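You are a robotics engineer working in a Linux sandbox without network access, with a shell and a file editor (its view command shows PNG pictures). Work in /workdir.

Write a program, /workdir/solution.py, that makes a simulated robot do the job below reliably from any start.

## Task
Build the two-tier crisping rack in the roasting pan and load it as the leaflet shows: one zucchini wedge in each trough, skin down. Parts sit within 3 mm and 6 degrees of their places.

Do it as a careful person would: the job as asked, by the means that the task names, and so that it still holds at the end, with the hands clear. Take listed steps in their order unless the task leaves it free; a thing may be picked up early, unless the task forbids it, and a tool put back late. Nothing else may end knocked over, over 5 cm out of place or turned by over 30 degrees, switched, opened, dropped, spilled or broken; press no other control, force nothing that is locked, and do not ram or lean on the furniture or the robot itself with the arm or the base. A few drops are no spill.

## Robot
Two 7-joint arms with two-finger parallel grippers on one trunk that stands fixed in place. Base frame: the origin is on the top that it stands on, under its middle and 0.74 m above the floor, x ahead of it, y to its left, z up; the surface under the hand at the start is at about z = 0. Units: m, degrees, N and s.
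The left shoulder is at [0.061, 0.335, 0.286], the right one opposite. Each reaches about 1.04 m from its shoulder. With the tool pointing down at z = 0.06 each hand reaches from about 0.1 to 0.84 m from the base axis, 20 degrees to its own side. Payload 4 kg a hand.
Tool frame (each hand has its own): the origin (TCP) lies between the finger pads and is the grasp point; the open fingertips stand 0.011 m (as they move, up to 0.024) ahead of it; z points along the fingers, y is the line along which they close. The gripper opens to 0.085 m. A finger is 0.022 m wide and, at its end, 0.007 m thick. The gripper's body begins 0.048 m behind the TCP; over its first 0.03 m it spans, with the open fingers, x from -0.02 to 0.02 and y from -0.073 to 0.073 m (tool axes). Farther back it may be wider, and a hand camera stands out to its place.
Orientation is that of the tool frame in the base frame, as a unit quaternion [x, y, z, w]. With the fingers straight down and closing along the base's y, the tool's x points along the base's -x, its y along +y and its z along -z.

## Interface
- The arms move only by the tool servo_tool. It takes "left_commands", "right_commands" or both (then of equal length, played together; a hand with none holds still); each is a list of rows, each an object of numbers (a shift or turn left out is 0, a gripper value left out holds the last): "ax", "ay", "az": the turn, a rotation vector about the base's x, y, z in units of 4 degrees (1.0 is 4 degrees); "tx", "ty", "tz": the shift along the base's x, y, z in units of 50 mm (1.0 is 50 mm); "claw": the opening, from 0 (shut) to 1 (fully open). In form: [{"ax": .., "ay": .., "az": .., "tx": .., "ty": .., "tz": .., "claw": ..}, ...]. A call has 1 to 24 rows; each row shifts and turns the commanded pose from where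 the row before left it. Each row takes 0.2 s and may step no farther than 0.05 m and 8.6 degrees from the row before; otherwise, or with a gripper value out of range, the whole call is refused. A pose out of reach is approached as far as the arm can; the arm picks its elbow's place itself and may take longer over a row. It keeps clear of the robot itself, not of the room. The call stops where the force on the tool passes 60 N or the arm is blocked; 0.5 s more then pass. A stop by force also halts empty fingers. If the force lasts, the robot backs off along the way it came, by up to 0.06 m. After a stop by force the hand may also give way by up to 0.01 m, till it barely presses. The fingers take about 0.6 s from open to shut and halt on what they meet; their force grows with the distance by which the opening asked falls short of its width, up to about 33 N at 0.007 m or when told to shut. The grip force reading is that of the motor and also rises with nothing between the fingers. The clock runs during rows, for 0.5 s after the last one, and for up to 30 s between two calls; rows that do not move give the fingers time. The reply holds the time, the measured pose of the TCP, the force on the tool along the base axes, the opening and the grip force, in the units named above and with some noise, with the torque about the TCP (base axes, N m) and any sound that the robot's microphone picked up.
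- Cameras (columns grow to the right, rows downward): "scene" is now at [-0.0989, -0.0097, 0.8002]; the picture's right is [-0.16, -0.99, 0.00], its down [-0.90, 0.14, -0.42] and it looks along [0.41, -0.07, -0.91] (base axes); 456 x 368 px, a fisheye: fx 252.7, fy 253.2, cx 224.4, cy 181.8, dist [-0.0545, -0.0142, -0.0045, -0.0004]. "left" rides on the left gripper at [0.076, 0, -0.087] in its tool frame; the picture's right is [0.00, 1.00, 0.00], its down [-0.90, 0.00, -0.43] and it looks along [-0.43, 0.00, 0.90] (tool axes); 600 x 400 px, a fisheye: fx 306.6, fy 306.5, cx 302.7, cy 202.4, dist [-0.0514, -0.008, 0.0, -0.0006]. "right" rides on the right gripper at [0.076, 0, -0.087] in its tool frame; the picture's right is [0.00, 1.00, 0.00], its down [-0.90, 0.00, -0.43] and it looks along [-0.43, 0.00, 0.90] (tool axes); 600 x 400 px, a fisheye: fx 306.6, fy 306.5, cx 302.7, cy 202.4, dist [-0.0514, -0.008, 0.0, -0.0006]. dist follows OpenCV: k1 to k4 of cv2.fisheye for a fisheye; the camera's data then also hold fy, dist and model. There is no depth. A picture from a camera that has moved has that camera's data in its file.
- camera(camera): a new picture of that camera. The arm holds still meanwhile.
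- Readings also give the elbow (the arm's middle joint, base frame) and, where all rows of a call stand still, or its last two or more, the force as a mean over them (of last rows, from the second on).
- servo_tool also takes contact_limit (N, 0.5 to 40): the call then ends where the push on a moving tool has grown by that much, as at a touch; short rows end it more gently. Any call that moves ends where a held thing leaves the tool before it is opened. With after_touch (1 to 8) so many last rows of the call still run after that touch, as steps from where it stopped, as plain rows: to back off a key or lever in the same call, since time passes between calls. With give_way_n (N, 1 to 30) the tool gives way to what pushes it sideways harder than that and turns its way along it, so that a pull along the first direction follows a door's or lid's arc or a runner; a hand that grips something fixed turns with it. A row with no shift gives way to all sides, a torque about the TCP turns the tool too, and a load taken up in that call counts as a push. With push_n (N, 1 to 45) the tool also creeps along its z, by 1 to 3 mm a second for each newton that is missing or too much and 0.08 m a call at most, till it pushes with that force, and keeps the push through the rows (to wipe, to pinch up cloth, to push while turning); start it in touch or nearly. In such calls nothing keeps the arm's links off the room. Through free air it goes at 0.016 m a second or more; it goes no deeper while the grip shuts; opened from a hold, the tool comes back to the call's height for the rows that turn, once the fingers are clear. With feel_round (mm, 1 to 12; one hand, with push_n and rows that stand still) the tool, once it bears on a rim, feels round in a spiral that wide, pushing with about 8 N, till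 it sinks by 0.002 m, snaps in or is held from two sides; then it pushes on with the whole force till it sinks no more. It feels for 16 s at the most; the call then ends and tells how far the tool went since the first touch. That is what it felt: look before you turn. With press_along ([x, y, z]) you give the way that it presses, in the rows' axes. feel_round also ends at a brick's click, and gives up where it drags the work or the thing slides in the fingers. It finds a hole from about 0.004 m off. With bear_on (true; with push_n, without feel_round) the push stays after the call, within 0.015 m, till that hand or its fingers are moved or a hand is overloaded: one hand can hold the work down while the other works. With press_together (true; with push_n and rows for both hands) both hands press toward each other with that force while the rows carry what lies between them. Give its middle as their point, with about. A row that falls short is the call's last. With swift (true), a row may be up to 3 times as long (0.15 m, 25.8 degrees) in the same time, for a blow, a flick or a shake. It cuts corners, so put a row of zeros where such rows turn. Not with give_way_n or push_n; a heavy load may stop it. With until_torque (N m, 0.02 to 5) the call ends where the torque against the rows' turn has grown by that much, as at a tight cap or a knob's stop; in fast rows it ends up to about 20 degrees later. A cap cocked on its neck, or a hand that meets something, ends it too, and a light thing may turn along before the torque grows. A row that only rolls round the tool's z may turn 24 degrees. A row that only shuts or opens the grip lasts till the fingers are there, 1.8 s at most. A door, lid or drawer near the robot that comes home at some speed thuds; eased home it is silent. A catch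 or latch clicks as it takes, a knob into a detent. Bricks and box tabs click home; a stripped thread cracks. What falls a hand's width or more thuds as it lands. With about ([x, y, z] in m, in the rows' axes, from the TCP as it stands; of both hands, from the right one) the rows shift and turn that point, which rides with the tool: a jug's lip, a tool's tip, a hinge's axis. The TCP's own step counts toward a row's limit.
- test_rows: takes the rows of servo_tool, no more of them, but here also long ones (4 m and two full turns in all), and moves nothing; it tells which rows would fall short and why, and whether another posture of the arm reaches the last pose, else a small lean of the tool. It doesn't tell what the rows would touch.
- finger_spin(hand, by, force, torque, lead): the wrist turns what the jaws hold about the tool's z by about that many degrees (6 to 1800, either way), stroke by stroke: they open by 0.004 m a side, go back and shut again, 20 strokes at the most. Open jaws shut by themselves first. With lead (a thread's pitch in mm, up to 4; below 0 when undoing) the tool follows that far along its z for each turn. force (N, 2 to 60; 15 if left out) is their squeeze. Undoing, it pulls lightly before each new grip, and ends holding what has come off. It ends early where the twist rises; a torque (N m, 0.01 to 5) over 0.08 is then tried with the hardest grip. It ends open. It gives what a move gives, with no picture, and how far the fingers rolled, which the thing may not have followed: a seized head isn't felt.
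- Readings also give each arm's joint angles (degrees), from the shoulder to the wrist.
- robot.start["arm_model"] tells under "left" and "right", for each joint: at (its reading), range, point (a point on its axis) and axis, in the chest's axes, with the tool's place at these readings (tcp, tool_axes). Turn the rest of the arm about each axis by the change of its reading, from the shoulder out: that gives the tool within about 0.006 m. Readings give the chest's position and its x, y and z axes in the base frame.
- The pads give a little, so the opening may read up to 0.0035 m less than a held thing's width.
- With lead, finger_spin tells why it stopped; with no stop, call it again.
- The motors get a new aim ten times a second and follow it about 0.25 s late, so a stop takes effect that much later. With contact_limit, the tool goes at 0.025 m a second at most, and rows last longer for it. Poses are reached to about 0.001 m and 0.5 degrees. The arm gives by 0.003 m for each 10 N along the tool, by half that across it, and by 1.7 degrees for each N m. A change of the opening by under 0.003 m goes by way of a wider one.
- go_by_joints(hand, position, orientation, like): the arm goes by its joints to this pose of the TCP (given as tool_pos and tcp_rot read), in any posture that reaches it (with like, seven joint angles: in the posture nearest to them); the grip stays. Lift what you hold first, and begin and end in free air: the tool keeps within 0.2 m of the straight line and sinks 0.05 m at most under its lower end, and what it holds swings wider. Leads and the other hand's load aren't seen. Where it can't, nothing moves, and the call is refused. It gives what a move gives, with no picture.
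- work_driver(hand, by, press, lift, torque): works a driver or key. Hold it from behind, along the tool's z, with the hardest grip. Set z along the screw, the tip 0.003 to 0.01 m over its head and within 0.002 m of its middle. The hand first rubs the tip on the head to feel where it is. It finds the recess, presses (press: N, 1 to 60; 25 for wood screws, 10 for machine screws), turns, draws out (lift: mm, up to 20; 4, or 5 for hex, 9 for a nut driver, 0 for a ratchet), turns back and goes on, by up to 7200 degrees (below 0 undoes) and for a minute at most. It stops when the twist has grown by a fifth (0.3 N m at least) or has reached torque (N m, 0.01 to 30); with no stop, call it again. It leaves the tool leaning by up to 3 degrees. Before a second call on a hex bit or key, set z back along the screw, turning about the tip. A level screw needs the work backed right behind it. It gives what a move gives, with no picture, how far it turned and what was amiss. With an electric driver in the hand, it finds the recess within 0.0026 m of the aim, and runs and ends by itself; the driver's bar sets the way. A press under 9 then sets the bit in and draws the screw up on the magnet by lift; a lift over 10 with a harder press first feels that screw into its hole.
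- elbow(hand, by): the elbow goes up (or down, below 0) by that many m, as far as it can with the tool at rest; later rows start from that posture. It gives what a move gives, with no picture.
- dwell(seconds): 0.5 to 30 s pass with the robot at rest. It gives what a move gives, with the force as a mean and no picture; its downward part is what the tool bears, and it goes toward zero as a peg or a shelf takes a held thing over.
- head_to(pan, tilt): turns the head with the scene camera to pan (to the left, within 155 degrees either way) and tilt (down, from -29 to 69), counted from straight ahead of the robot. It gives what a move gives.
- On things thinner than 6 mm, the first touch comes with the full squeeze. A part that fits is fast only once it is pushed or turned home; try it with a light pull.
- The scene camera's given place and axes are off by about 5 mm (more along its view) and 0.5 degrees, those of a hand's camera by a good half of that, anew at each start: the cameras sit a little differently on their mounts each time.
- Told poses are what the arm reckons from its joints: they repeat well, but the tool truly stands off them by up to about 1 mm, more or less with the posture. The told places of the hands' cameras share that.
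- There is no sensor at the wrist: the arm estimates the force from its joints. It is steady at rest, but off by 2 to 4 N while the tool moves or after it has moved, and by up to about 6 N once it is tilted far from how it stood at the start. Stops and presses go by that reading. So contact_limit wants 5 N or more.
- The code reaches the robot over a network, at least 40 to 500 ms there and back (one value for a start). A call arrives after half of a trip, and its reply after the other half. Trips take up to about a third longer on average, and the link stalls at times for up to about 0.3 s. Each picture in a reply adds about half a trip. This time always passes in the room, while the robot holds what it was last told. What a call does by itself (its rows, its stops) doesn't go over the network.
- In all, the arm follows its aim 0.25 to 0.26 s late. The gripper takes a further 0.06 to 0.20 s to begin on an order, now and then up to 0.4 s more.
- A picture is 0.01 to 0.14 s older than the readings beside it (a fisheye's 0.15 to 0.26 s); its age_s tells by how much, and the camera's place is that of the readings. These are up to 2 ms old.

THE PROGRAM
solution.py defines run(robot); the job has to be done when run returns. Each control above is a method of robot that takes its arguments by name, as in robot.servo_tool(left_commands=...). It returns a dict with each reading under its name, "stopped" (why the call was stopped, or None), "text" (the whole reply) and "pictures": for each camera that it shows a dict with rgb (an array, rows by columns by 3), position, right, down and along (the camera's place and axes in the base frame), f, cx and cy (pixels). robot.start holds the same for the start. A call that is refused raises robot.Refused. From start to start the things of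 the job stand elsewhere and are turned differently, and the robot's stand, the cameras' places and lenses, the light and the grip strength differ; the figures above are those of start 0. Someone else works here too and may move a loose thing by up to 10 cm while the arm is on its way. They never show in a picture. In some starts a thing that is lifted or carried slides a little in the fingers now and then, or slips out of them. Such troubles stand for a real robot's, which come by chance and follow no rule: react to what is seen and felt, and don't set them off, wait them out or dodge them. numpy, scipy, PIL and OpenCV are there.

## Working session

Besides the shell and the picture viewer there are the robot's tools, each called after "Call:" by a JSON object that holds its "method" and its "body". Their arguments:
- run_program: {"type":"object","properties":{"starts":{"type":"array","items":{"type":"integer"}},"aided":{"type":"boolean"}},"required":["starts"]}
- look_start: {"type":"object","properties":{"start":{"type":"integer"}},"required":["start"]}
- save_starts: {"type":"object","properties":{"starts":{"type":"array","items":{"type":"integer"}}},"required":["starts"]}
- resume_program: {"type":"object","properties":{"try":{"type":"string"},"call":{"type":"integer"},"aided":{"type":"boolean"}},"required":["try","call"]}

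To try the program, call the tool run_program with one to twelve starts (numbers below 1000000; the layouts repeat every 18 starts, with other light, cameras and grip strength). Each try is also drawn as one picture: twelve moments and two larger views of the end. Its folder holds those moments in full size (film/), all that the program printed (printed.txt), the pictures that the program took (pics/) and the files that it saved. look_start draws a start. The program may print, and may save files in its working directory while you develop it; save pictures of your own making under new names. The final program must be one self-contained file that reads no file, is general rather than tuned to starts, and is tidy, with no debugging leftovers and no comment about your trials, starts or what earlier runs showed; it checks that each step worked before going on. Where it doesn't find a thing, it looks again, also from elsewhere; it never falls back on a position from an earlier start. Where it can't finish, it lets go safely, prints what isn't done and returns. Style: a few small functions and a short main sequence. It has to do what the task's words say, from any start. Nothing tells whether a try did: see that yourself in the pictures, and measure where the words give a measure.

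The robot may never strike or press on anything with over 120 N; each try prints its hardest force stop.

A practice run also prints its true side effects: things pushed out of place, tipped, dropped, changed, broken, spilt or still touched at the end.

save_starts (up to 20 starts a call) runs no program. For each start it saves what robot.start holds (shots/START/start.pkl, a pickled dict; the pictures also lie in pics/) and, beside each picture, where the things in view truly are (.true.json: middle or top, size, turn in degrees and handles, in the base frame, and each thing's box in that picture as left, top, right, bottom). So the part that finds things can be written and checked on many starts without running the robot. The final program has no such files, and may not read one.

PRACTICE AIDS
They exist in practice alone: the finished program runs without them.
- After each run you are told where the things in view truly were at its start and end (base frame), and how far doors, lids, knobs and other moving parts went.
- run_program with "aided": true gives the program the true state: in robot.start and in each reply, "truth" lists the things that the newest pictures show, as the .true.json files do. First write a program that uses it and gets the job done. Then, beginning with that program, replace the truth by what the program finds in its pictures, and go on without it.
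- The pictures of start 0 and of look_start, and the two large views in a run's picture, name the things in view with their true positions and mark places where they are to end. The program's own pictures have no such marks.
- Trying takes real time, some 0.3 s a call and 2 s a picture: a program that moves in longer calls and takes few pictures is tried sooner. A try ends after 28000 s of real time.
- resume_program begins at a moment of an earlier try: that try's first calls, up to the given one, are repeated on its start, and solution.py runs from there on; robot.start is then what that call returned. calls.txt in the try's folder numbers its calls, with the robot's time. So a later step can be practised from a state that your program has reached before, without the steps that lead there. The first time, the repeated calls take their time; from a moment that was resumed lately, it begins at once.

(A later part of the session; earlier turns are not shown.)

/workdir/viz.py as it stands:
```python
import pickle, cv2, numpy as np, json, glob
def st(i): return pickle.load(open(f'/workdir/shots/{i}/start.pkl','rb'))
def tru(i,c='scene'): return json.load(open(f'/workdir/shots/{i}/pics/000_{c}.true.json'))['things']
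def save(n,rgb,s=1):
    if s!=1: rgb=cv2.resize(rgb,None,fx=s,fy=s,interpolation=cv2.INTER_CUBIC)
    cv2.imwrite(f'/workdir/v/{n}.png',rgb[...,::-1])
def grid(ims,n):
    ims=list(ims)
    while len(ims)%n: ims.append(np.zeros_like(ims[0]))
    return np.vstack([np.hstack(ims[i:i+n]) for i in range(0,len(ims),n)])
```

View /workdir/runs/002_start3/pics/000_right.png

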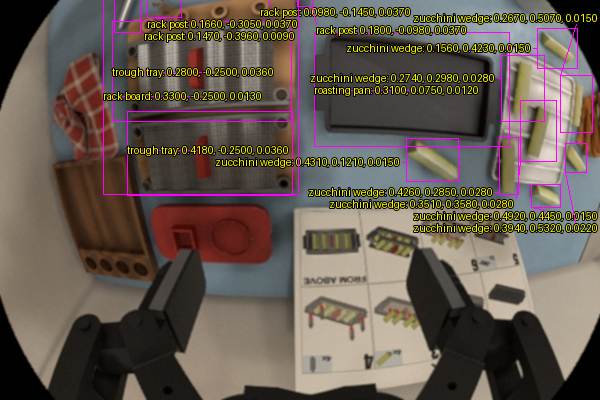

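```bash
cd /workdir; cat > lib0.py <<'E'
import numpy as np, pickle, time
from scipy.spatial.transform import Rotation as Rot
class A:
    def __init__(s,robot):
        s.r=robot; s.last=robot.start; s.n=0
    def pose(s,h): return np.array(s.last[h+'_tool_pos']),Rot.from_quat(s.last[h+'_tcp_rot'])
    def rows(s,h,p,R,claw=None,step=0.045,astep=8):
        p0,R0=s.pose(h); d=np.array(p)-p0; w=np.degrees((R*R0.inv()).as_rotvec())
        n=int(max(1,np.ceil(np.linalg.norm(d)/step),np.ceil(np.linalg.norm(w)/astep)))
        row=dict(zip(['tx','ty','tz','ax','ay','az'],map(float,[*(d/n/0.05),*(w/n/4)])))
        if claw is not None: row['claw']=claw
        return [dict(row) for _ in range(n)]
    def go(s,h,p,R,claw=None,step=0.045,**kw):
        rows=s.rows(h,p,R,claw,step)
        while rows:
            t=time.time()
            s.last=s.r.servo_tool(**{h+'_commands':rows[:24]},**kw); rows=rows[24:]
            q,Q=s.pose(h)
            print('go',h,np.round(p,4),'->',q,'angerr %.2f'%np.degrees((Q*R.inv()).magnitude()),s.last['stopped'],list(s.last['pictures']),'t',s.last['t'],'F',s.last[h+'_contact_force'],'w',s.last[h+'_grip_width'],s.last[h+'_grasp_force'],'J',s.last[h+'_joint angles'],'%.1f'%(time.time()-t))
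            if s.last['stopped']: break
        return s.last
    def cam(s,c,name):
        o=s.r.camera(camera=c); s.n+=1
        pickle.dump(o,open(f'c_{name}.pkl','wb')); return o
def down(yaw=0,tilt=0):
    return Rot.from_euler('z',yaw,degrees=True)*Rot.from_euler('y',tilt,degrees=True)*Rot.from_quat([0,1,0,0])
def campose(target,dist,yaw,tilt):
    R=down(yaw,tilt); al=R.apply([-0.43,0,0.903]); c=np.array(target)-al*dist
    return c-R.apply([0.076,0,-0.087]),R
E
cat lib0.py > solution.py; cat >> solution.py <<'E'
def run(robot):
    a=A(robot)
    print([m for m in dir(robot) if not m.startswith('_')])
    o=a.go('left',[0.35,0.25,0.3],down())
    print(o['text']); print(o.keys())
    # leaflet
    a.go('left',*campose([0.6,0.08,0.14],0.26,0,-25)); o=a.cam('left','leaf1'); print(o['text'], o.keys())
    a.go('left',*campose([0.6,-0.12,0.14],0.26,0,-25)); a.cam('left','leaf2')
    a.go('left',*campose([0.56,-0.14,0.07],0.18,0,-25)); a.cam('left','leaf3')
    a.go('left',[0.35,0.2,0.3],down())
    a.go('left',*campose([0.446,-0.051,0.015],0.2,0,0)); a.cam('left','w1')
    a.go('left',*campose([0.239,0.191,0.03],0.2,0,25)); a.cam('left','w2')
    a.go('left',*campose([0.328,0.354,0.03],0.22,0,0)); a.cam('left','w3')
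    a.go('left',[0.35,0.3,0.3],down())
    a.go('right',*campose([0.28,-0.45,0.03],0.28,0,25)); a.cam('right','t1')
    a.go('right',*campose([0.28,-0.35,0.03],0.2,0,0)); a.cam('right','t2')
    a.go('right',*campose([0.418,-0.45,0.03],0.22,0,0)); a.cam('right','t3')
    a.go('right',*campose([0.308,-0.127,0.01],0.3,0,25)); a.cam('right','p1')
    a.go('right',*campose([0.308,-0.127,0.01],0.2,0,0)); a.cam('right','p2')
    a.go('right',[0.3,-0.15,0.25],down(-90))
    a.go('right',*campose([0.28,-0.33,0.03],0.2,-90,-20)); a.cam('right','t4')
    a.go('right',[0.3,-0.15,0.25],down(-90))
    print(robot.test_rows(right_commands=[dict(tx=-3.1,ty=-3.4,tz=-3.8)])['text'])
    o=robot.test_rows(right_commands=[dict(tx=-2,ty=-2.7,tz=-3.8)]); print(o)
    o=robot.test_rows(left_commands=[dict(tx=-4.1,ty=-12.4,tz=0),dict(tz=-4.8)]); print(o)
    o=robot.head_to(pan=0,tilt=69); print(o['text'],list(o['pictures']))
    a.cam('scene','s1')
E
```

```text
(no output)
```

Call:
{"method": "run_program", "body": {"starts": [0], "aided": true}}

```text
start 0: the program ran to its end; ended at 36 s after 34 calls; force stops 0; side effects: none; picture: runs/003_start0/film.png
truly, at the start (base frame, m): roasting pan middle [0.308, -0.127, 0.012], turned -89.0 degrees; trough tray middle [0.28, -0.45, 0.036], turned -90.0 degrees; zucchini wedge middle [0.201, 0.275, 0.029], turned 83.0 degrees; zucchini wedge middle [0.141, 0.134, 0.015], turned 13.0 degrees; zucchini wedge middle [0.239, 0.191, 0.029], turned -74.0 degrees; zucchini wedge middle [0.446, -0.051, 0.015], turned -31.0 degrees; trough tray middle [0.418, -0.45, 0.036], turned -90.0 degrees; zucchini wedge middle [0.448, 0.319, 0.015], turned 36.0 degrees; zucchini wedge middle [0.279, 0.103, 0.028], turned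 -74.0 degrees; zucchini wedge middle [0.328, 0.354, 0.023], turned -31.0 degrees; zucchini wedge middle [0.439, 0.089, 0.03], turned -34.0 degrees; rack post middle [0.202, -0.287, 0.037], turned 118.0 degrees; rack post middle [0.127, -0.131, 0.037], turned 111.0 degrees; rack post middle [0.148, -0.179, 0.037], turned -105.0 degrees; rack post middle [0.144, -0.323, 0.037], turned 140.0 degrees; leaflet middle [0.612, -0.022, 0.133], turned -92.0 degrees
truly, at the end (base frame, m): roasting pan middle [0.308, -0.127, 0.012], turned -89.0 degrees; trough tray middle [0.28, -0.45, 0.036], turned -90.0 degrees; zucchini wedge middle [0.201, 0.275, 0.029], turned 83.0 degrees; zucchini wedge middle [0.141, 0.134, 0.015], turned 13.0 degrees; zucchini wedge middle [0.239, 0.191, 0.029], turned -74.0 degrees; zucchini wedge middle [0.446, -0.051, 0.015], turned -31.0 degrees; trough tray middle [0.418, -0.45, 0.036], turned -90.0 degrees; zucchini wedge middle [0.448, 0.319, 0.015], turned 36.0 degrees; zucchini wedge middle [0.279, 0.103, 0.028], turned -74.0 degrees; zucchini wedge middle [0.328, 0.354, 0.023], turned -31.0 degrees; zucchini wedge middle [0.439, 0.089, 0.03], turned -34.0 degrees; rack post middle [0.202, -0.287, 0.037], turned 118.0 degrees; rack post middle [0.127, -0.131, 0.037], turned 111.0 degrees; rack post middle [0.148, -0.179, 0.037], turned -105.0 degrees; rack post middle [0.144, -0.323, 0.037], turned 140.0 degrees; orange t-shirt middle [0.283, 0.435, 0.031], its own corners (two of the hem, then the upper outer ends) [[0.361, 0.439, 0.001], [0.289, 0.432, 0.001], [0.233, 0.534, 0.001], [0.337, 0.358, 0.001]], the middle of its top edge [0.197, 0.459, 0.005], 21% lying open
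46, -0.051, 0.015], 'size': [0.031, 0.1, 0.029], 'yaw': -31.0, 'tilt': 0, 'foot_top_z': [0.0, 0.029]}, {'name': 'trough tray', 'centre': [0.418, -0.45, 0.036], 'size': [0.262, 0.128, 0.048], 'yaw': -90.0, 'tilt': 0, 'foot_top_z': [0.012, 0.06]}, {'name': 'zucchini wedge', 'centre': [0.448, 0.319, 0.015], 'size': [0.031, 0.1, 0.029], 'yaw': 36.0, 'tilt': 0, 'foot_top_z': [0.0, 0.029]}, {'name': 'zucchini wedge', 'centre': [0.279, 0.103, 0.028], 'size': [0.031, 0.1, 0.029], 'yaw': -74.0, 'tilt': 0, 'foot_top_z': [0.013, 0.042]}, {'name': 'zucchini wedge', 'centre': [0.328, 0.354, 0.023], 'size': [0.031, 0.1, 0.029], 'yaw': -31.0, 'tilt': 4, 'foot_top_z': [0.005, 0.041]}, {'name': 'zucchini wedge', 'centre': [0.439, 0.089, 0.03], 'size': [0.031, 0.1, 0.029], 'yaw': -34.0, 'tilt': 0, 'foot_top_z': [0.015, 0.044]}, {'name': 'rack post', 'centre': [0.202, -0.287, 0.037], 'size': [0.019, 0.019, 0.074], 'yaw': 118.0, 'tilt': 0, 'foot_top_z': [0.0, 0.074]}, {'name': 'rack post', 'centre': [0.127, -0.131, 0.037], 'size': [0.019, 0.019, 0.074], 'yaw': 111.0, 'tilt': 0, 'foot_top_z': [0.0, 0.074]}, {'name': 'rack post', 'centre': [0.148, -0.179, 0.037], 'size': [0.019, 0.019, 0.074], 'yaw': -105.0, 'tilt': 0, 'foot_top_z': [0.0, 0.074]}, {'name': 'rack post', 'centre': [0.144, -0.323, 0.037], 'size': [0.019, 0.019, 0.074], 'yaw': 140.0, 'tilt': 0, 'foot_top_z': [0.0, 0.074]}, {'name': 'orange t-shirt', 'centre': [0.283, 0.435, 0.031], 'corners': [[0.183, 0.481, 0.002], [0.352, 0.335, 0.005], [0.387, 0.372, 0.01], [0.234, 0.554, 0.008]], 'top_z': 0.11, 'own_corners': [[0.361, 0.439, 0.001], [0.289, 0.432, 0.001], [0.233, 0.534, 0.001], [0.337, 0.358, 0.001]], 'lies_open': 0.21, 'neck': [0.197, 0.459, 0.005]}], 'pictures': {}}
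t: 36.2
left_tool_pos: [0.3502, 0.2996, 0.2996]
left_tcp_rot: [0.0, 1.0, 0.0, -0.001]
left_contact_force: [-0.6, -1.1, -0.1]
left_ft_torque: [-0.03, -0.05, 0.03]
left_grip_width: 0.0853
left_grasp_force: 0.1
left_joint angles: [-43.3, 0.5, -48.7, 107.7, 0.4, 72.0, 174.5]
left_elbow: [0.0542, 0.3349, 0.7071]
right_tool_pos: [0.3006, -0.1505, 0.2496]
right_tcp_rot: [0.708, 0.707, -0.002, 0.002]
right_contact_force: [-0.3, 0.2, -0.5]
right_ft_torque: [0.01, -0.01, 0.09]
right_grip_width: 0.0853
right_grasp_force: 0.1
right_joint angles: [143.3, -6.7, 103.4, 116.3, 7.6, 62.5, 46.5]
right_elbow: [0.102, -0.345, 0.7039]
chest position: [-0.0001, -0.0, 0.2859]
chest axes: [[1.0, 0.0, 0.0], [0.0, 1.0, 0.0], [0.0, 0.0, 1.0]]
head pan, tilt: [0.0, 68.8] []
```

```bash
cd /workdir/runs/003_start0; ls . pics film; cut -c1-330 printed.txt | grep -v "^left_\|^right_\|^chest\|^head"; head -20 calls.txt | cut -c1-200; python3 - <<'E'
import pickle
o=pickle.load(open('c_t1.pkl','rb'))
print(o.keys()); print(o['truth'][:3])
E
```

```text
.:
c_leaf1.pkl
c_leaf2.pkl
c_leaf3.pkl
c_p1.pkl
c_p2.pkl
c_s1.pkl
c_t1.pkl
c_t2.pkl
c_t3.pkl
c_t4.pkl
c_w1.pkl
c_w2.pkl
c_w3.pkl
calls.txt
film
film.png
pics
printed.txt
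solution.py

film:
00_0s.png
01_6s.png
02_6s.png
03_13s.png
04_18s.png
05_18s.png
06_26s.png
07_26s.png
08_32s.png
09_36s.png
10_36s.png
11_36s.png

pics:
000_left.json
000_left.png
000_right.json
000_right.png
000_scene.json
000_scene.png
003_left.json
003_left.png
006_left.json
006_left.png
008_left.json
008_left.png
012_left.json
012_left.png
014_left.json
014_left.png
016_left.json
016_left.png
020_right.json
020_right.png
022_right.json
022_right.png
024_right.json
024_right.png
027_right.json
027_right.png
029_right.json
029_right.png
033_right.json
033_right.png
039_scene.json
039_scene.png
['Refused', 'start']
go left [0.35 0.25 0.3 ] -> [0.3488 0.2498 0.3   ] angerr 0.43 None [] t 1.8 F [-1.8, -1.7, 1.1] w 0.0853 0.1 J [-10.8, 0.6, -26.0, 107.4, 0.2, 71.7, 164.8] 1.4
t: 1.8
left joints allow a turn about the tool's z of: [10.0, -340.0]
dict_keys(['stopped', 'text', 't', 'left_tool_pos', 'left_tcp_rot', 'left_contact_force', 'left_ft_torque', 'left_grip_width', 'left_grasp_force', 'left_joint angles', 'left_elbow', 'right_tool_pos', 'right_tcp_rot', 'right_contact_force', 'right_ft_torque', 'right_grip_width', 'right_grasp_force', 'right_joint angles', 'right_e
go left [0.5051 0.08   0.2588] -> [0.5059 0.0799 0.2586] angerr 0.90 None [] t 3.5 F [-1.5, -1.3, 0.7] w 0.0853 0.1 J [17.5, 20.3, -27.8, 99.0, 34.6, 49.7, 117.4] 1.3
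taken dict_keys(['stopped', 'text', 'taken', 'truth', 'pictures'])
go left [ 0.5051 -0.12    0.2588] -> [ 0.5047 -0.1196  0.2592] angerr 0.32 None [] t 5.9 F [-0.8, -0.9, 2.0] w 0.0853 0.0 J [41.5, 38.3, -26.0, 70.0, 41.5, 66.7, 105.0] 1.5
go left [ 0.5268 -0.14    0.1379] -> [ 0.5271 -0.1406  0.1387] angerr 0.32 None [] t 7.9 F [-1.6, -0.9, 1.7] w 0.0853 0.0 J [43.3, 48.7, -21.8, 72.9, 47.1, 54.9, 97.7] 1.6
go left [0.35 0.2  0.3 ] -> [0.3497 0.2005 0.2993] angerr 0.54 None [] t 10.6 F [-1.8, -1.0, 1.2] w 0.0853 0.2 J [-10.7, 3.9, -36.4, 104.9, 2.3, 71.5, 153.8] 1.7
go left [ 0.436  -0.051   0.1086] -> [ 0.4364 -0.051   0.1081] angerr 0.83 None [] t 12.8 F [-2.0, -1.2, 1.1] w 0.0853 0.0 J [28.1, 46.4, -30.9, 82.0, 25.3, 59.5, 115.7] 1.6
go left [0.2695 0.191  0.1191] -> [0.2703 0.1917 0.1189] angerr 0.40 None [] t 15.6 F [-1.4, -1.0, -0.6] w 0.0853 0.0 J [-7.6, 34.1, -41.5, 118.0, 10.4, 57.3, 139.8] 2.2
go left [0.3094 0.354  0.1417] -> [0.3089 0.354  0.1423] angerr 0.23 None [] t 17.1 F [-1.7, -2.1, 0.8] w 0.0853 0.0 J [-44.0, 12.4, -43.5, 133.5, 13.6, 38.2, 170.4] 1.3
go left [0.35 0.3  0.3 ] -> [0.35   0.2998 0.2996] angerr 0.16 None [] t 18.5 F [-1.5, -1.4, 0.3] w 0.0853 0.0 J [-43.4, 0.3, -48.7, 107.9, 0.4, 71.9, 174.5] 1.2
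go right [ 0.3098 -0.45    0.1991] -> [ 0.3099 -0.4502  0.1988] angerr 0.31 None [] t 20.4 F [-0.2, 0.9, 0.7] w 0.0853 0.1 J [111.7, -54.2, 91.0, 108.8, 40.8, 98.6, 143.5] 2.2
go right [ 0.27   -0.35    0.1236] -> [ 0.2694 -0.3499  0.1237] angerr 0.47 None [] t 21.9 F [0.2, 0.4, 0.2] w 0.0853 0.0 J [109.8, -44.5, 81.1, 144.1, 54.0, 59.6, 112.6] 1.3
go right [ 0.3994 -0.45    0.1417] -> [ 0.3996 -0.4507  0.141 ] angerr 0.60 None [] t 23.3 F [-1.2, 0.6, -0.1] w 0.0853 0.0 J [107.0, -56.6, 89.1, 118.0, 58.9, 75.3, 138.8] 1.5
go right [ 0.3377 -0.127   0.1991] -> [ 0.3384 -0.1269  0.2003] angerr 0.72 None [] t 26.3 F [-0.1, 0.4, 0.2] w 0.0853 0.0 J [162.0, -52.5, 99.9, 98.2, 30.1, 85.6, 111.1] 2.4
go right [ 0.298  -0.127   0.1036] -> [ 0.2986 -0.1263  0.1038] angerr 0.58 None [] t 28.6 F [-0.5, 0.2, 0.6] w 0.0853 0.0 J [167.8, -41.0, 107.8, 129.0, 52.9, 50.5, 85.2] 1.7
go right [ 0.3  -0.15  0.25] -> [ 0.2994 -0.1493  0.2501] angerr 0.20 None [] t 31.6 F [-0.6, 0.7, -1.1] w 0.0853 0.0 J [141.7, -6.4, 101.7, 116.5, 7.2, 62.3, 46.5] 2.7
go right [ 0.28   -0.2886  0.1145] -> [ 0.2791 -0.2891  0.1145] angerr 0.47 None [] t 33.2 F [0.3, 0.0, 0.8] w 0.0853 0.0 J [169.1, -24.8, 128.5, 137.8, 45.9, 51.4, 12.8] 1.8
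go right [ 0.3  -0.15  0.25] -> [ 0.3008 -0.1505  0.2495] angerr 0.44 None [] t 34.8 F [-0.1, 0.2, -1.0] w 0.0853 0.2 J [143.5, -6.6, 103.4, 116.4, 7.7, 62.4, 46.3] 1.2
right hand would fall short: row 1 (row 1: joint 4 at its end (1 is at the shoulder); short by 0.14 m and 0.0 degrees; no clear posture reaches the last pose from here)
{'stopped': None, 'text': 'right hand would fall short: row 1 (row 1: joint 4 at its end (1 is at the shoulder); short by 0.092 m and 0.0 degrees; no clear posture reaches the last pose from here; it does with the tool turned by [0.0, 15.0, 0.0] degrees about the base axes)', 'right hand would fall short': 'row 1 (row 1: joint 4
{'stopped': None, 'text': 'left hand would fall short: row 1, 2 (row 1: the arm would meet the other arm; short by 0.206 m and 0.0 degrees; no clear posture reaches the last pose from here)', 'left hand would fall short': 'row 1, 2 (row 1: the arm would meet the other arm; short by 0.206 m and 0.0 degrees; no clear posture reach
t: 36.2
1 1.8 s servo_tool
2 3.5 s servo_tool
3 3.6 s camera
4 5.9 s servo_tool
5 6.0 s camera
6 7.9 s servo_tool
7 8.0 s camera
8 10.6 s servo_tool
9 12.8 s servo_tool
10 12.8 s camera
11 15.6 s servo_tool
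12 15.6 s camera
13 17.1 s servo_tool
14 17.1 s camera
15 18.5 s servo_tool
16 20.4 s servo_tool
17 20.5 s camera
18 21.9 s servo_tool
19 21.9 s camera
20 23.3 s servo_tool
dict_keys(['stopped', 'text', 'taken', 'truth', 'pictures'])
[{'name': 'roasting pan', 'centre': [0.308, -0.127, 0.012], 'size': [0.316, 0.142, 0.024], 'yaw': -89.0, 'tilt': 0, 'foot_top_z': [0.0, 0.024]}, {'name': 'trough tray', 'centre': [0.28, -0.45, 0.036], 'size': [0.262, 0.128, 0.048], 'yaw': -90.0, 'tilt': 0, 'foot_top_z': [0.012, 0.06]}, {'name': 'zucchini wedge', 'centre': [0.201, 0.275, 0.029], 'size': [0.031, 0.1, 0.029], 'yaw': 83.0, 'tilt': 3, 'foot_top_z': [0.012, 0.047]}]
```

View /workdir/runs/003_start0/film.png

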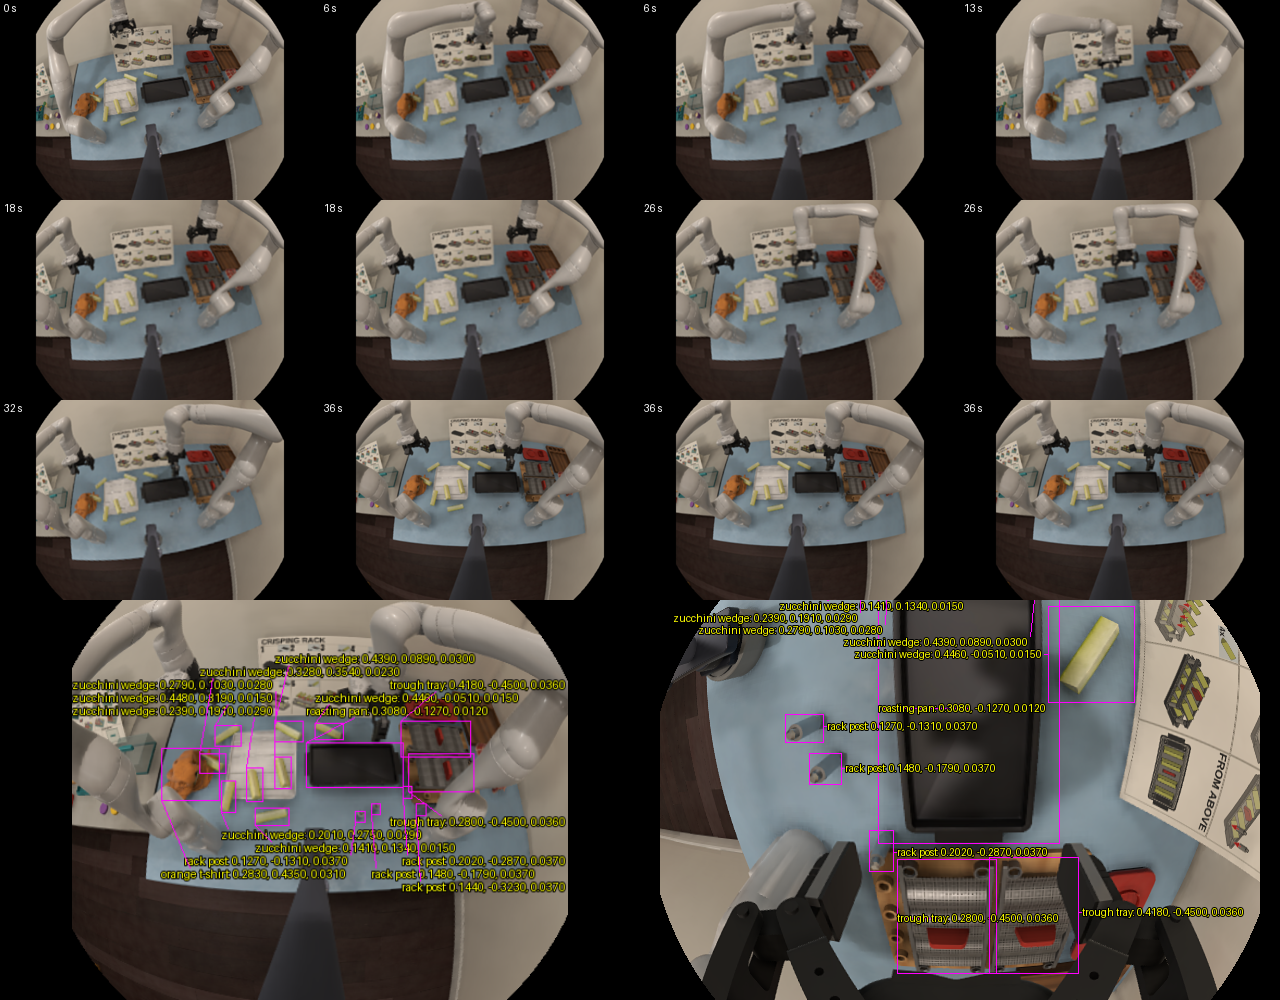

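```bash
cd /workdir; cat >> viz.py <<'E'
def pk(run,name):
    o=pickle.load(open(glob.glob(f'/workdir/runs/{run}*/c_{name}.pkl')[0],'rb')); return list(o['pictures'].values())[0]
def fl(p): return p['rgb'][::-1,::-1].copy()
E
python3 -c "
from viz import *
save('a',grid([fl(pk('003',n)) for n in ['leaf1','leaf2','leaf3','w1']],2),1.6)
save('b',grid([fl(pk('003',n)) for n in ['t1','t2','t3','t4']],2),1.6)
save('c',grid([fl(pk('003',n)) for n in ['w2','w3','p1','p2']],2),1.6)
"
```

```text
(no output)
```

View /workdir/v/a.png

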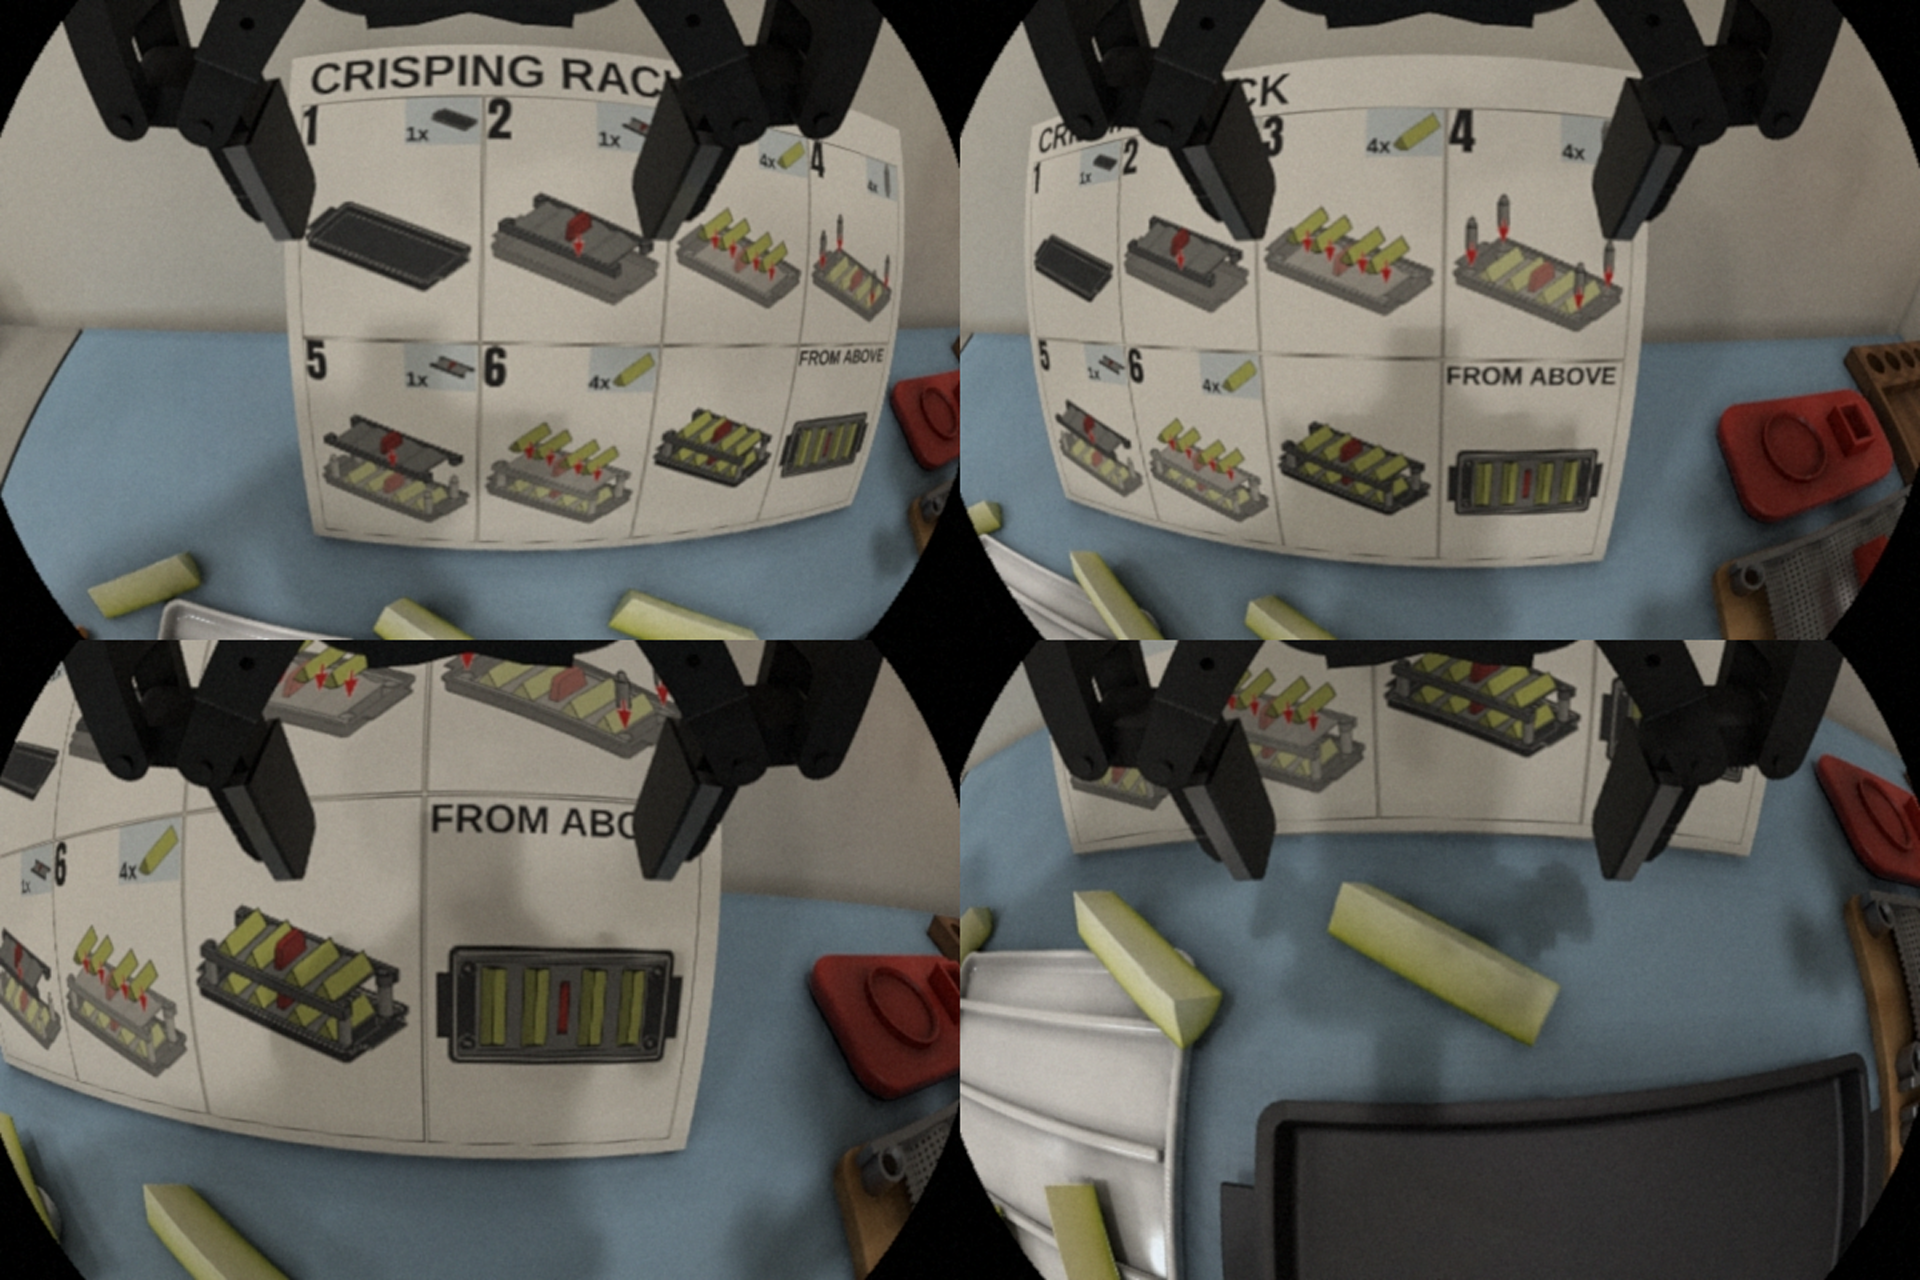

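View /workdir/v/b.png

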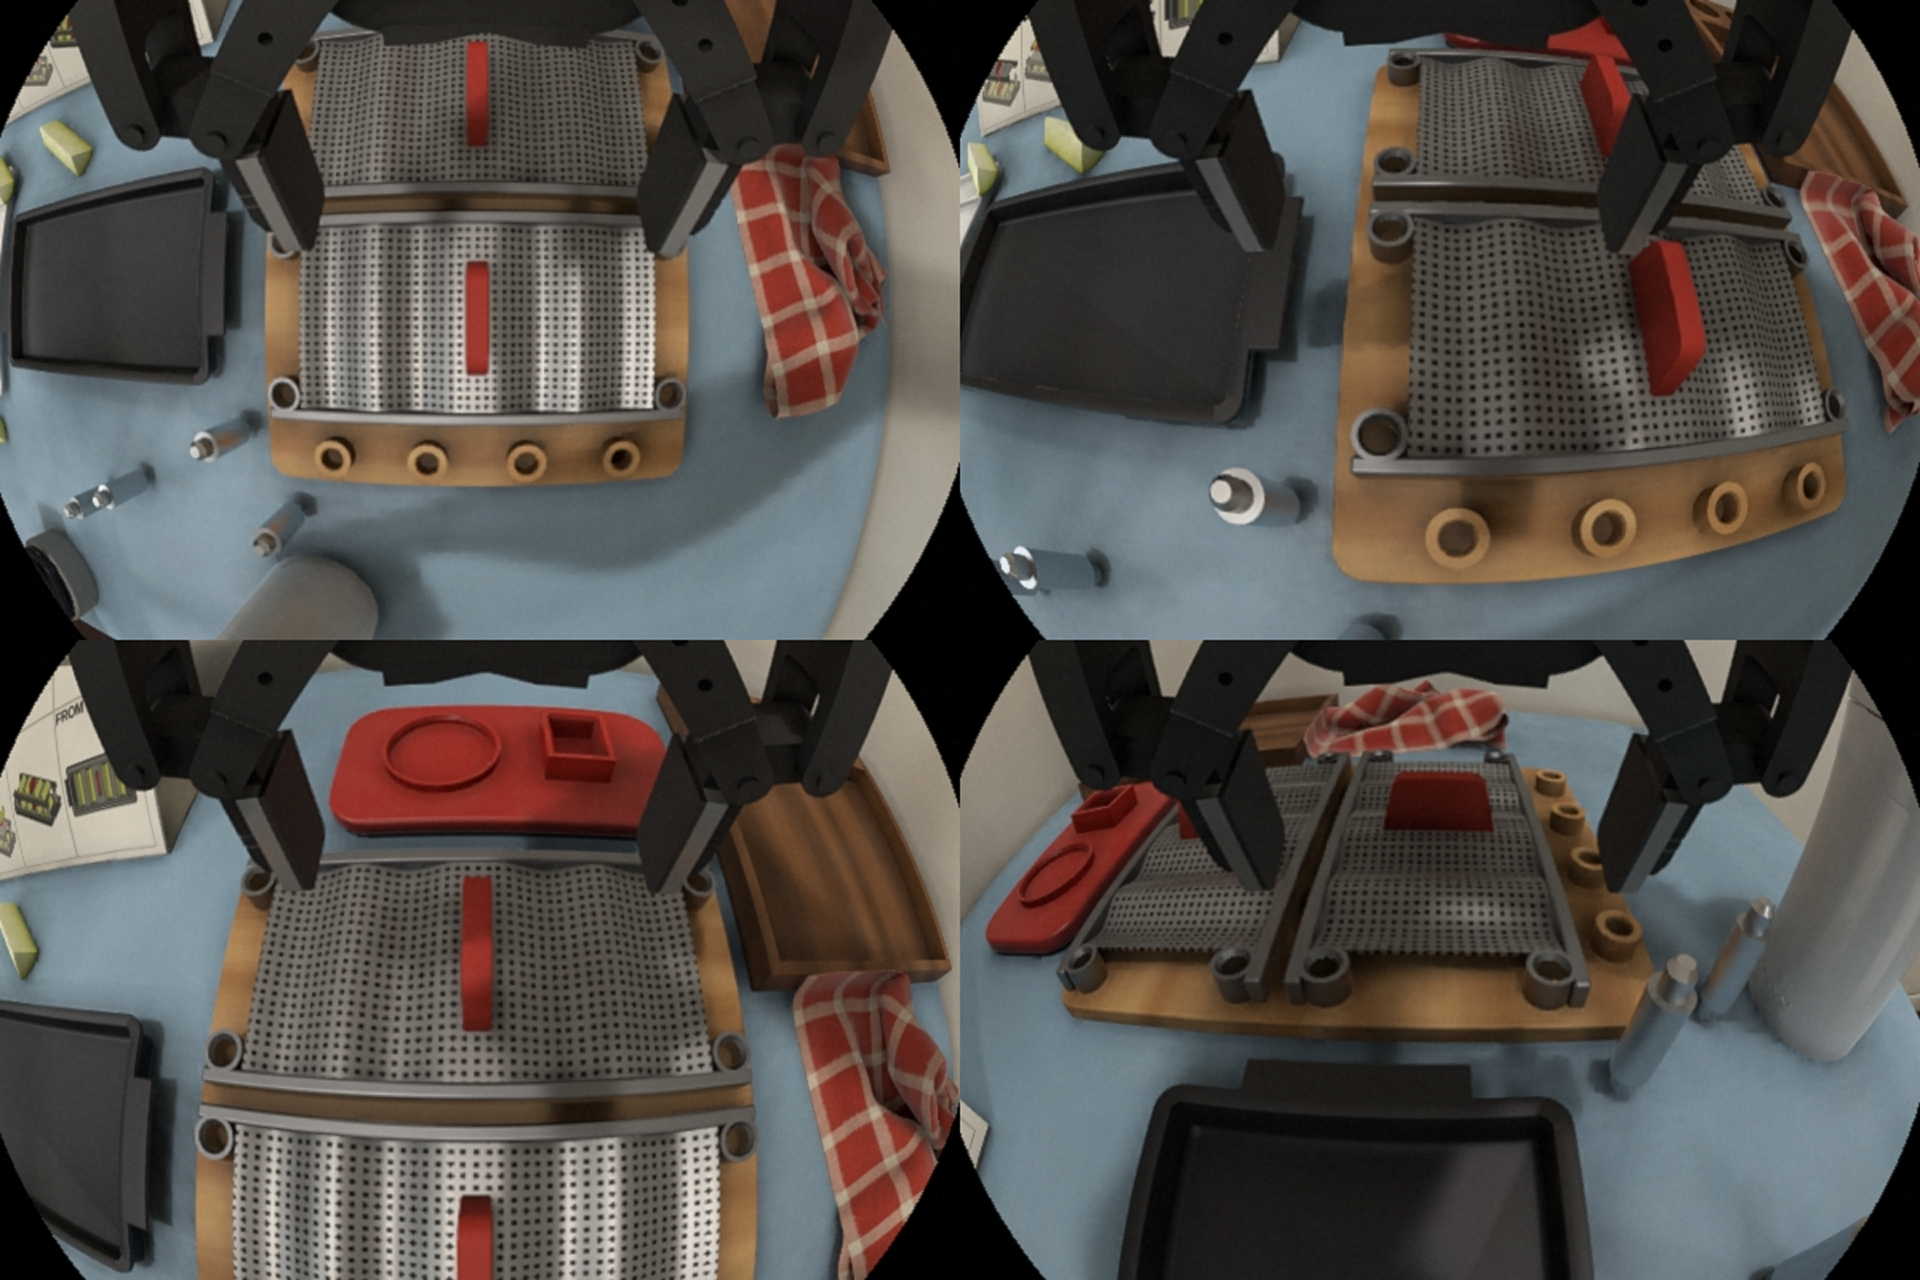

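View /workdir/v/c.png

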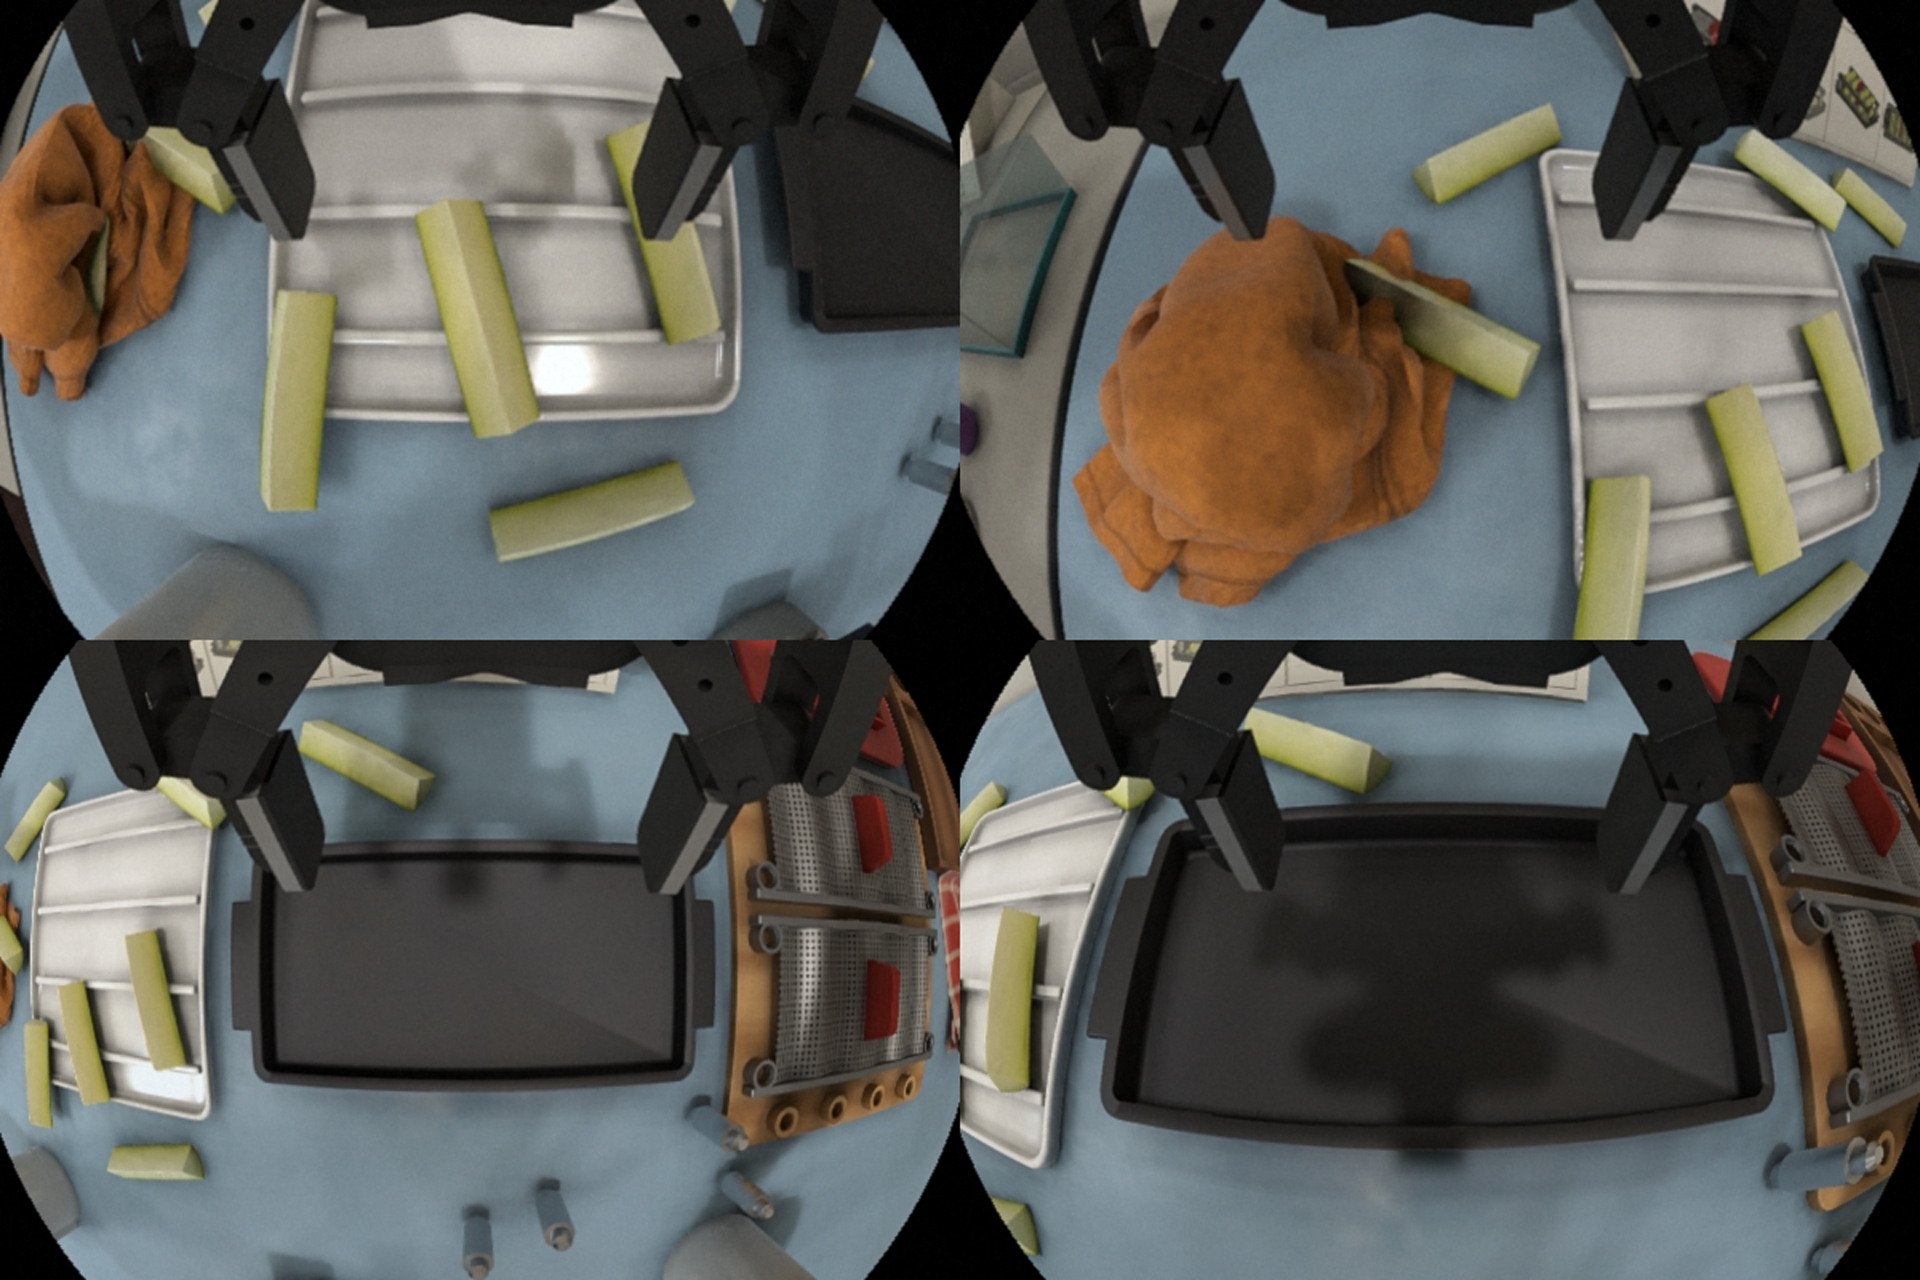

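```bash
cd /workdir; cat > kin.py <<'E'
import numpy as np
from scipy.spatial.transform import Rotation as Rot
from scipy.optimize import least_squares
def rv(v):
    import cv2
    return cv2.Rodrigues(np.asarray(v,float))[0]
class Kin:
    def __init__(s,start,h):
        m=start['arm_model'][h]; c=np.array(start['chest position'])
        s.at=np.array(m['at']); s.pt=np.array(m['point'])+c; s.ax=np.array(m['axis']); s.ax/=np.linalg.norm(s.ax,axis=1)[:,None]
        s.tcp=np.array(m['tcp'])+c; s.R=Rot.from_matrix(np.array(m['tool_axes']).T).as_matrix(); s.rng=np.array(m['range'])
    def fk(s,q):
        R=np.eye(3); t=np.zeros(3); P=[];Ax=[]
        for a,p,d in zip(s.ax,s.pt,np.radians(np.array(q)-s.at)):
            P.append(R@p+t); Ax.append(R@a)
            r=rv(a*d); t=t+R@(p-r@p); R=R@r
        return R@s.tcp+t,R@s.R,np.array(P),np.array(Ax)
E
python3 -c "
from viz import *; from kin import *
np.set_printoptions(precision=4,suppress=True)
for i in [0,3,4]:
  for h in ['left','right']:
    k=Kin(st(i),h); p,R,P,A=k.fk(np.zeros(7)); print(i,h,p,R.round(3).tolist());
    if i==0: print(P); print(A)
import pickle
k=Kin(st(0),'right'); print(k.fk([143.3, -6.7, 103.4, 116.3, 7.6, 62.5, 46.5])[:2])
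p=pk('003','t4'); save('a',np.hstack([cv2.resize(fl(p)[150:300,380:530],None,fx=6,fy=6,interpolation=cv2.INTER_CUBIC),cv2.resize(fl(pk('003','t2'))[230:380,130:280],None,fx=6,fy=6,interpolation=cv2.INTER_CUBIC)]))
"
```

```text
0 left [0.0598 0.3287 1.3305] [[-1.0, 0.0, -0.0], [-0.0, -1.0, -0.0], [-0.0, -0.0, 1.0]]
[[0.0599 0.33   0.1576]
 [0.0599 0.3354 0.2859]
 [0.0599 0.3417 0.4963]
 [0.0598 0.3354 0.7067]
 [0.0599 0.3289 0.9151]
 [0.0598 0.3288 1.021 ]
 [0.0598 0.3286 1.1885]]
[[ 0.      0.     -1.    ]
 [-0.0001  1.      0.    ]
 [-0.0001  0.      1.    ]
 [-0.0001  1.     -0.    ]
 [-0.0001 -0.      1.    ]
 [-0.      1.     -0.    ]
 [-0.0001 -0.      1.    ]]
0 right [ 0.06   -0.3286  1.3305] [[-1.0, -0.0, -0.0], [0.0, -1.0, -0.0], [-0.0, -0.0, 1.0]]
[[ 0.0599 -0.33    0.1576]
 [ 0.0598 -0.3354  0.2859]
 [ 0.0599 -0.3417  0.4963]
 [ 0.0599 -0.3353  0.7066]
 [ 0.0599 -0.329   0.915 ]
 [ 0.0599 -0.3288  1.021 ]
 [ 0.0599 -0.3287  1.1884]]
[[ 0.      0.      1.    ]
 [ 0.      1.      0.    ]
 [ 0.     -0.     -1.    ]
 [ 0.      1.      0.0001]
 [ 0.0001  0.0001 -1.    ]
 [ 0.0002  1.      0.0001]
 [ 0.0001  0.     -1.    ]]
3 left [0.0601 0.3284 1.3305] [[-1.0, -0.0, 0.0], [0.0, -1.0, -0.0], [0.0, -0.0, 1.0]]
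3 right [ 0.0599 -0.3288  1.3304] [[-1.0, 0.0, 0.0], [-0.0, -1.0, -0.0], [0.0, -0.0, 1.0]]
4 left [0.0602 0.3287 1.3305] [[-1.0, -0.0, -0.0], [0.0, -1.0, 0.0], [-0.0, 0.0, 1.0]]
4 right [ 0.0601 -0.3286  1.3304] [[-1.0, -0.0, -0.0], [0.0, -1.0, -0.0], [-0.0, -0.0, 1.0]]
(array([ 0.3008, -0.1507,  0.2498]), array([[ 0.0024,  1.    ,  0.0005],
       [ 1.    , -0.0024, -0.0045],
       [-0.0045,  0.0005, -1.    ]]))
```

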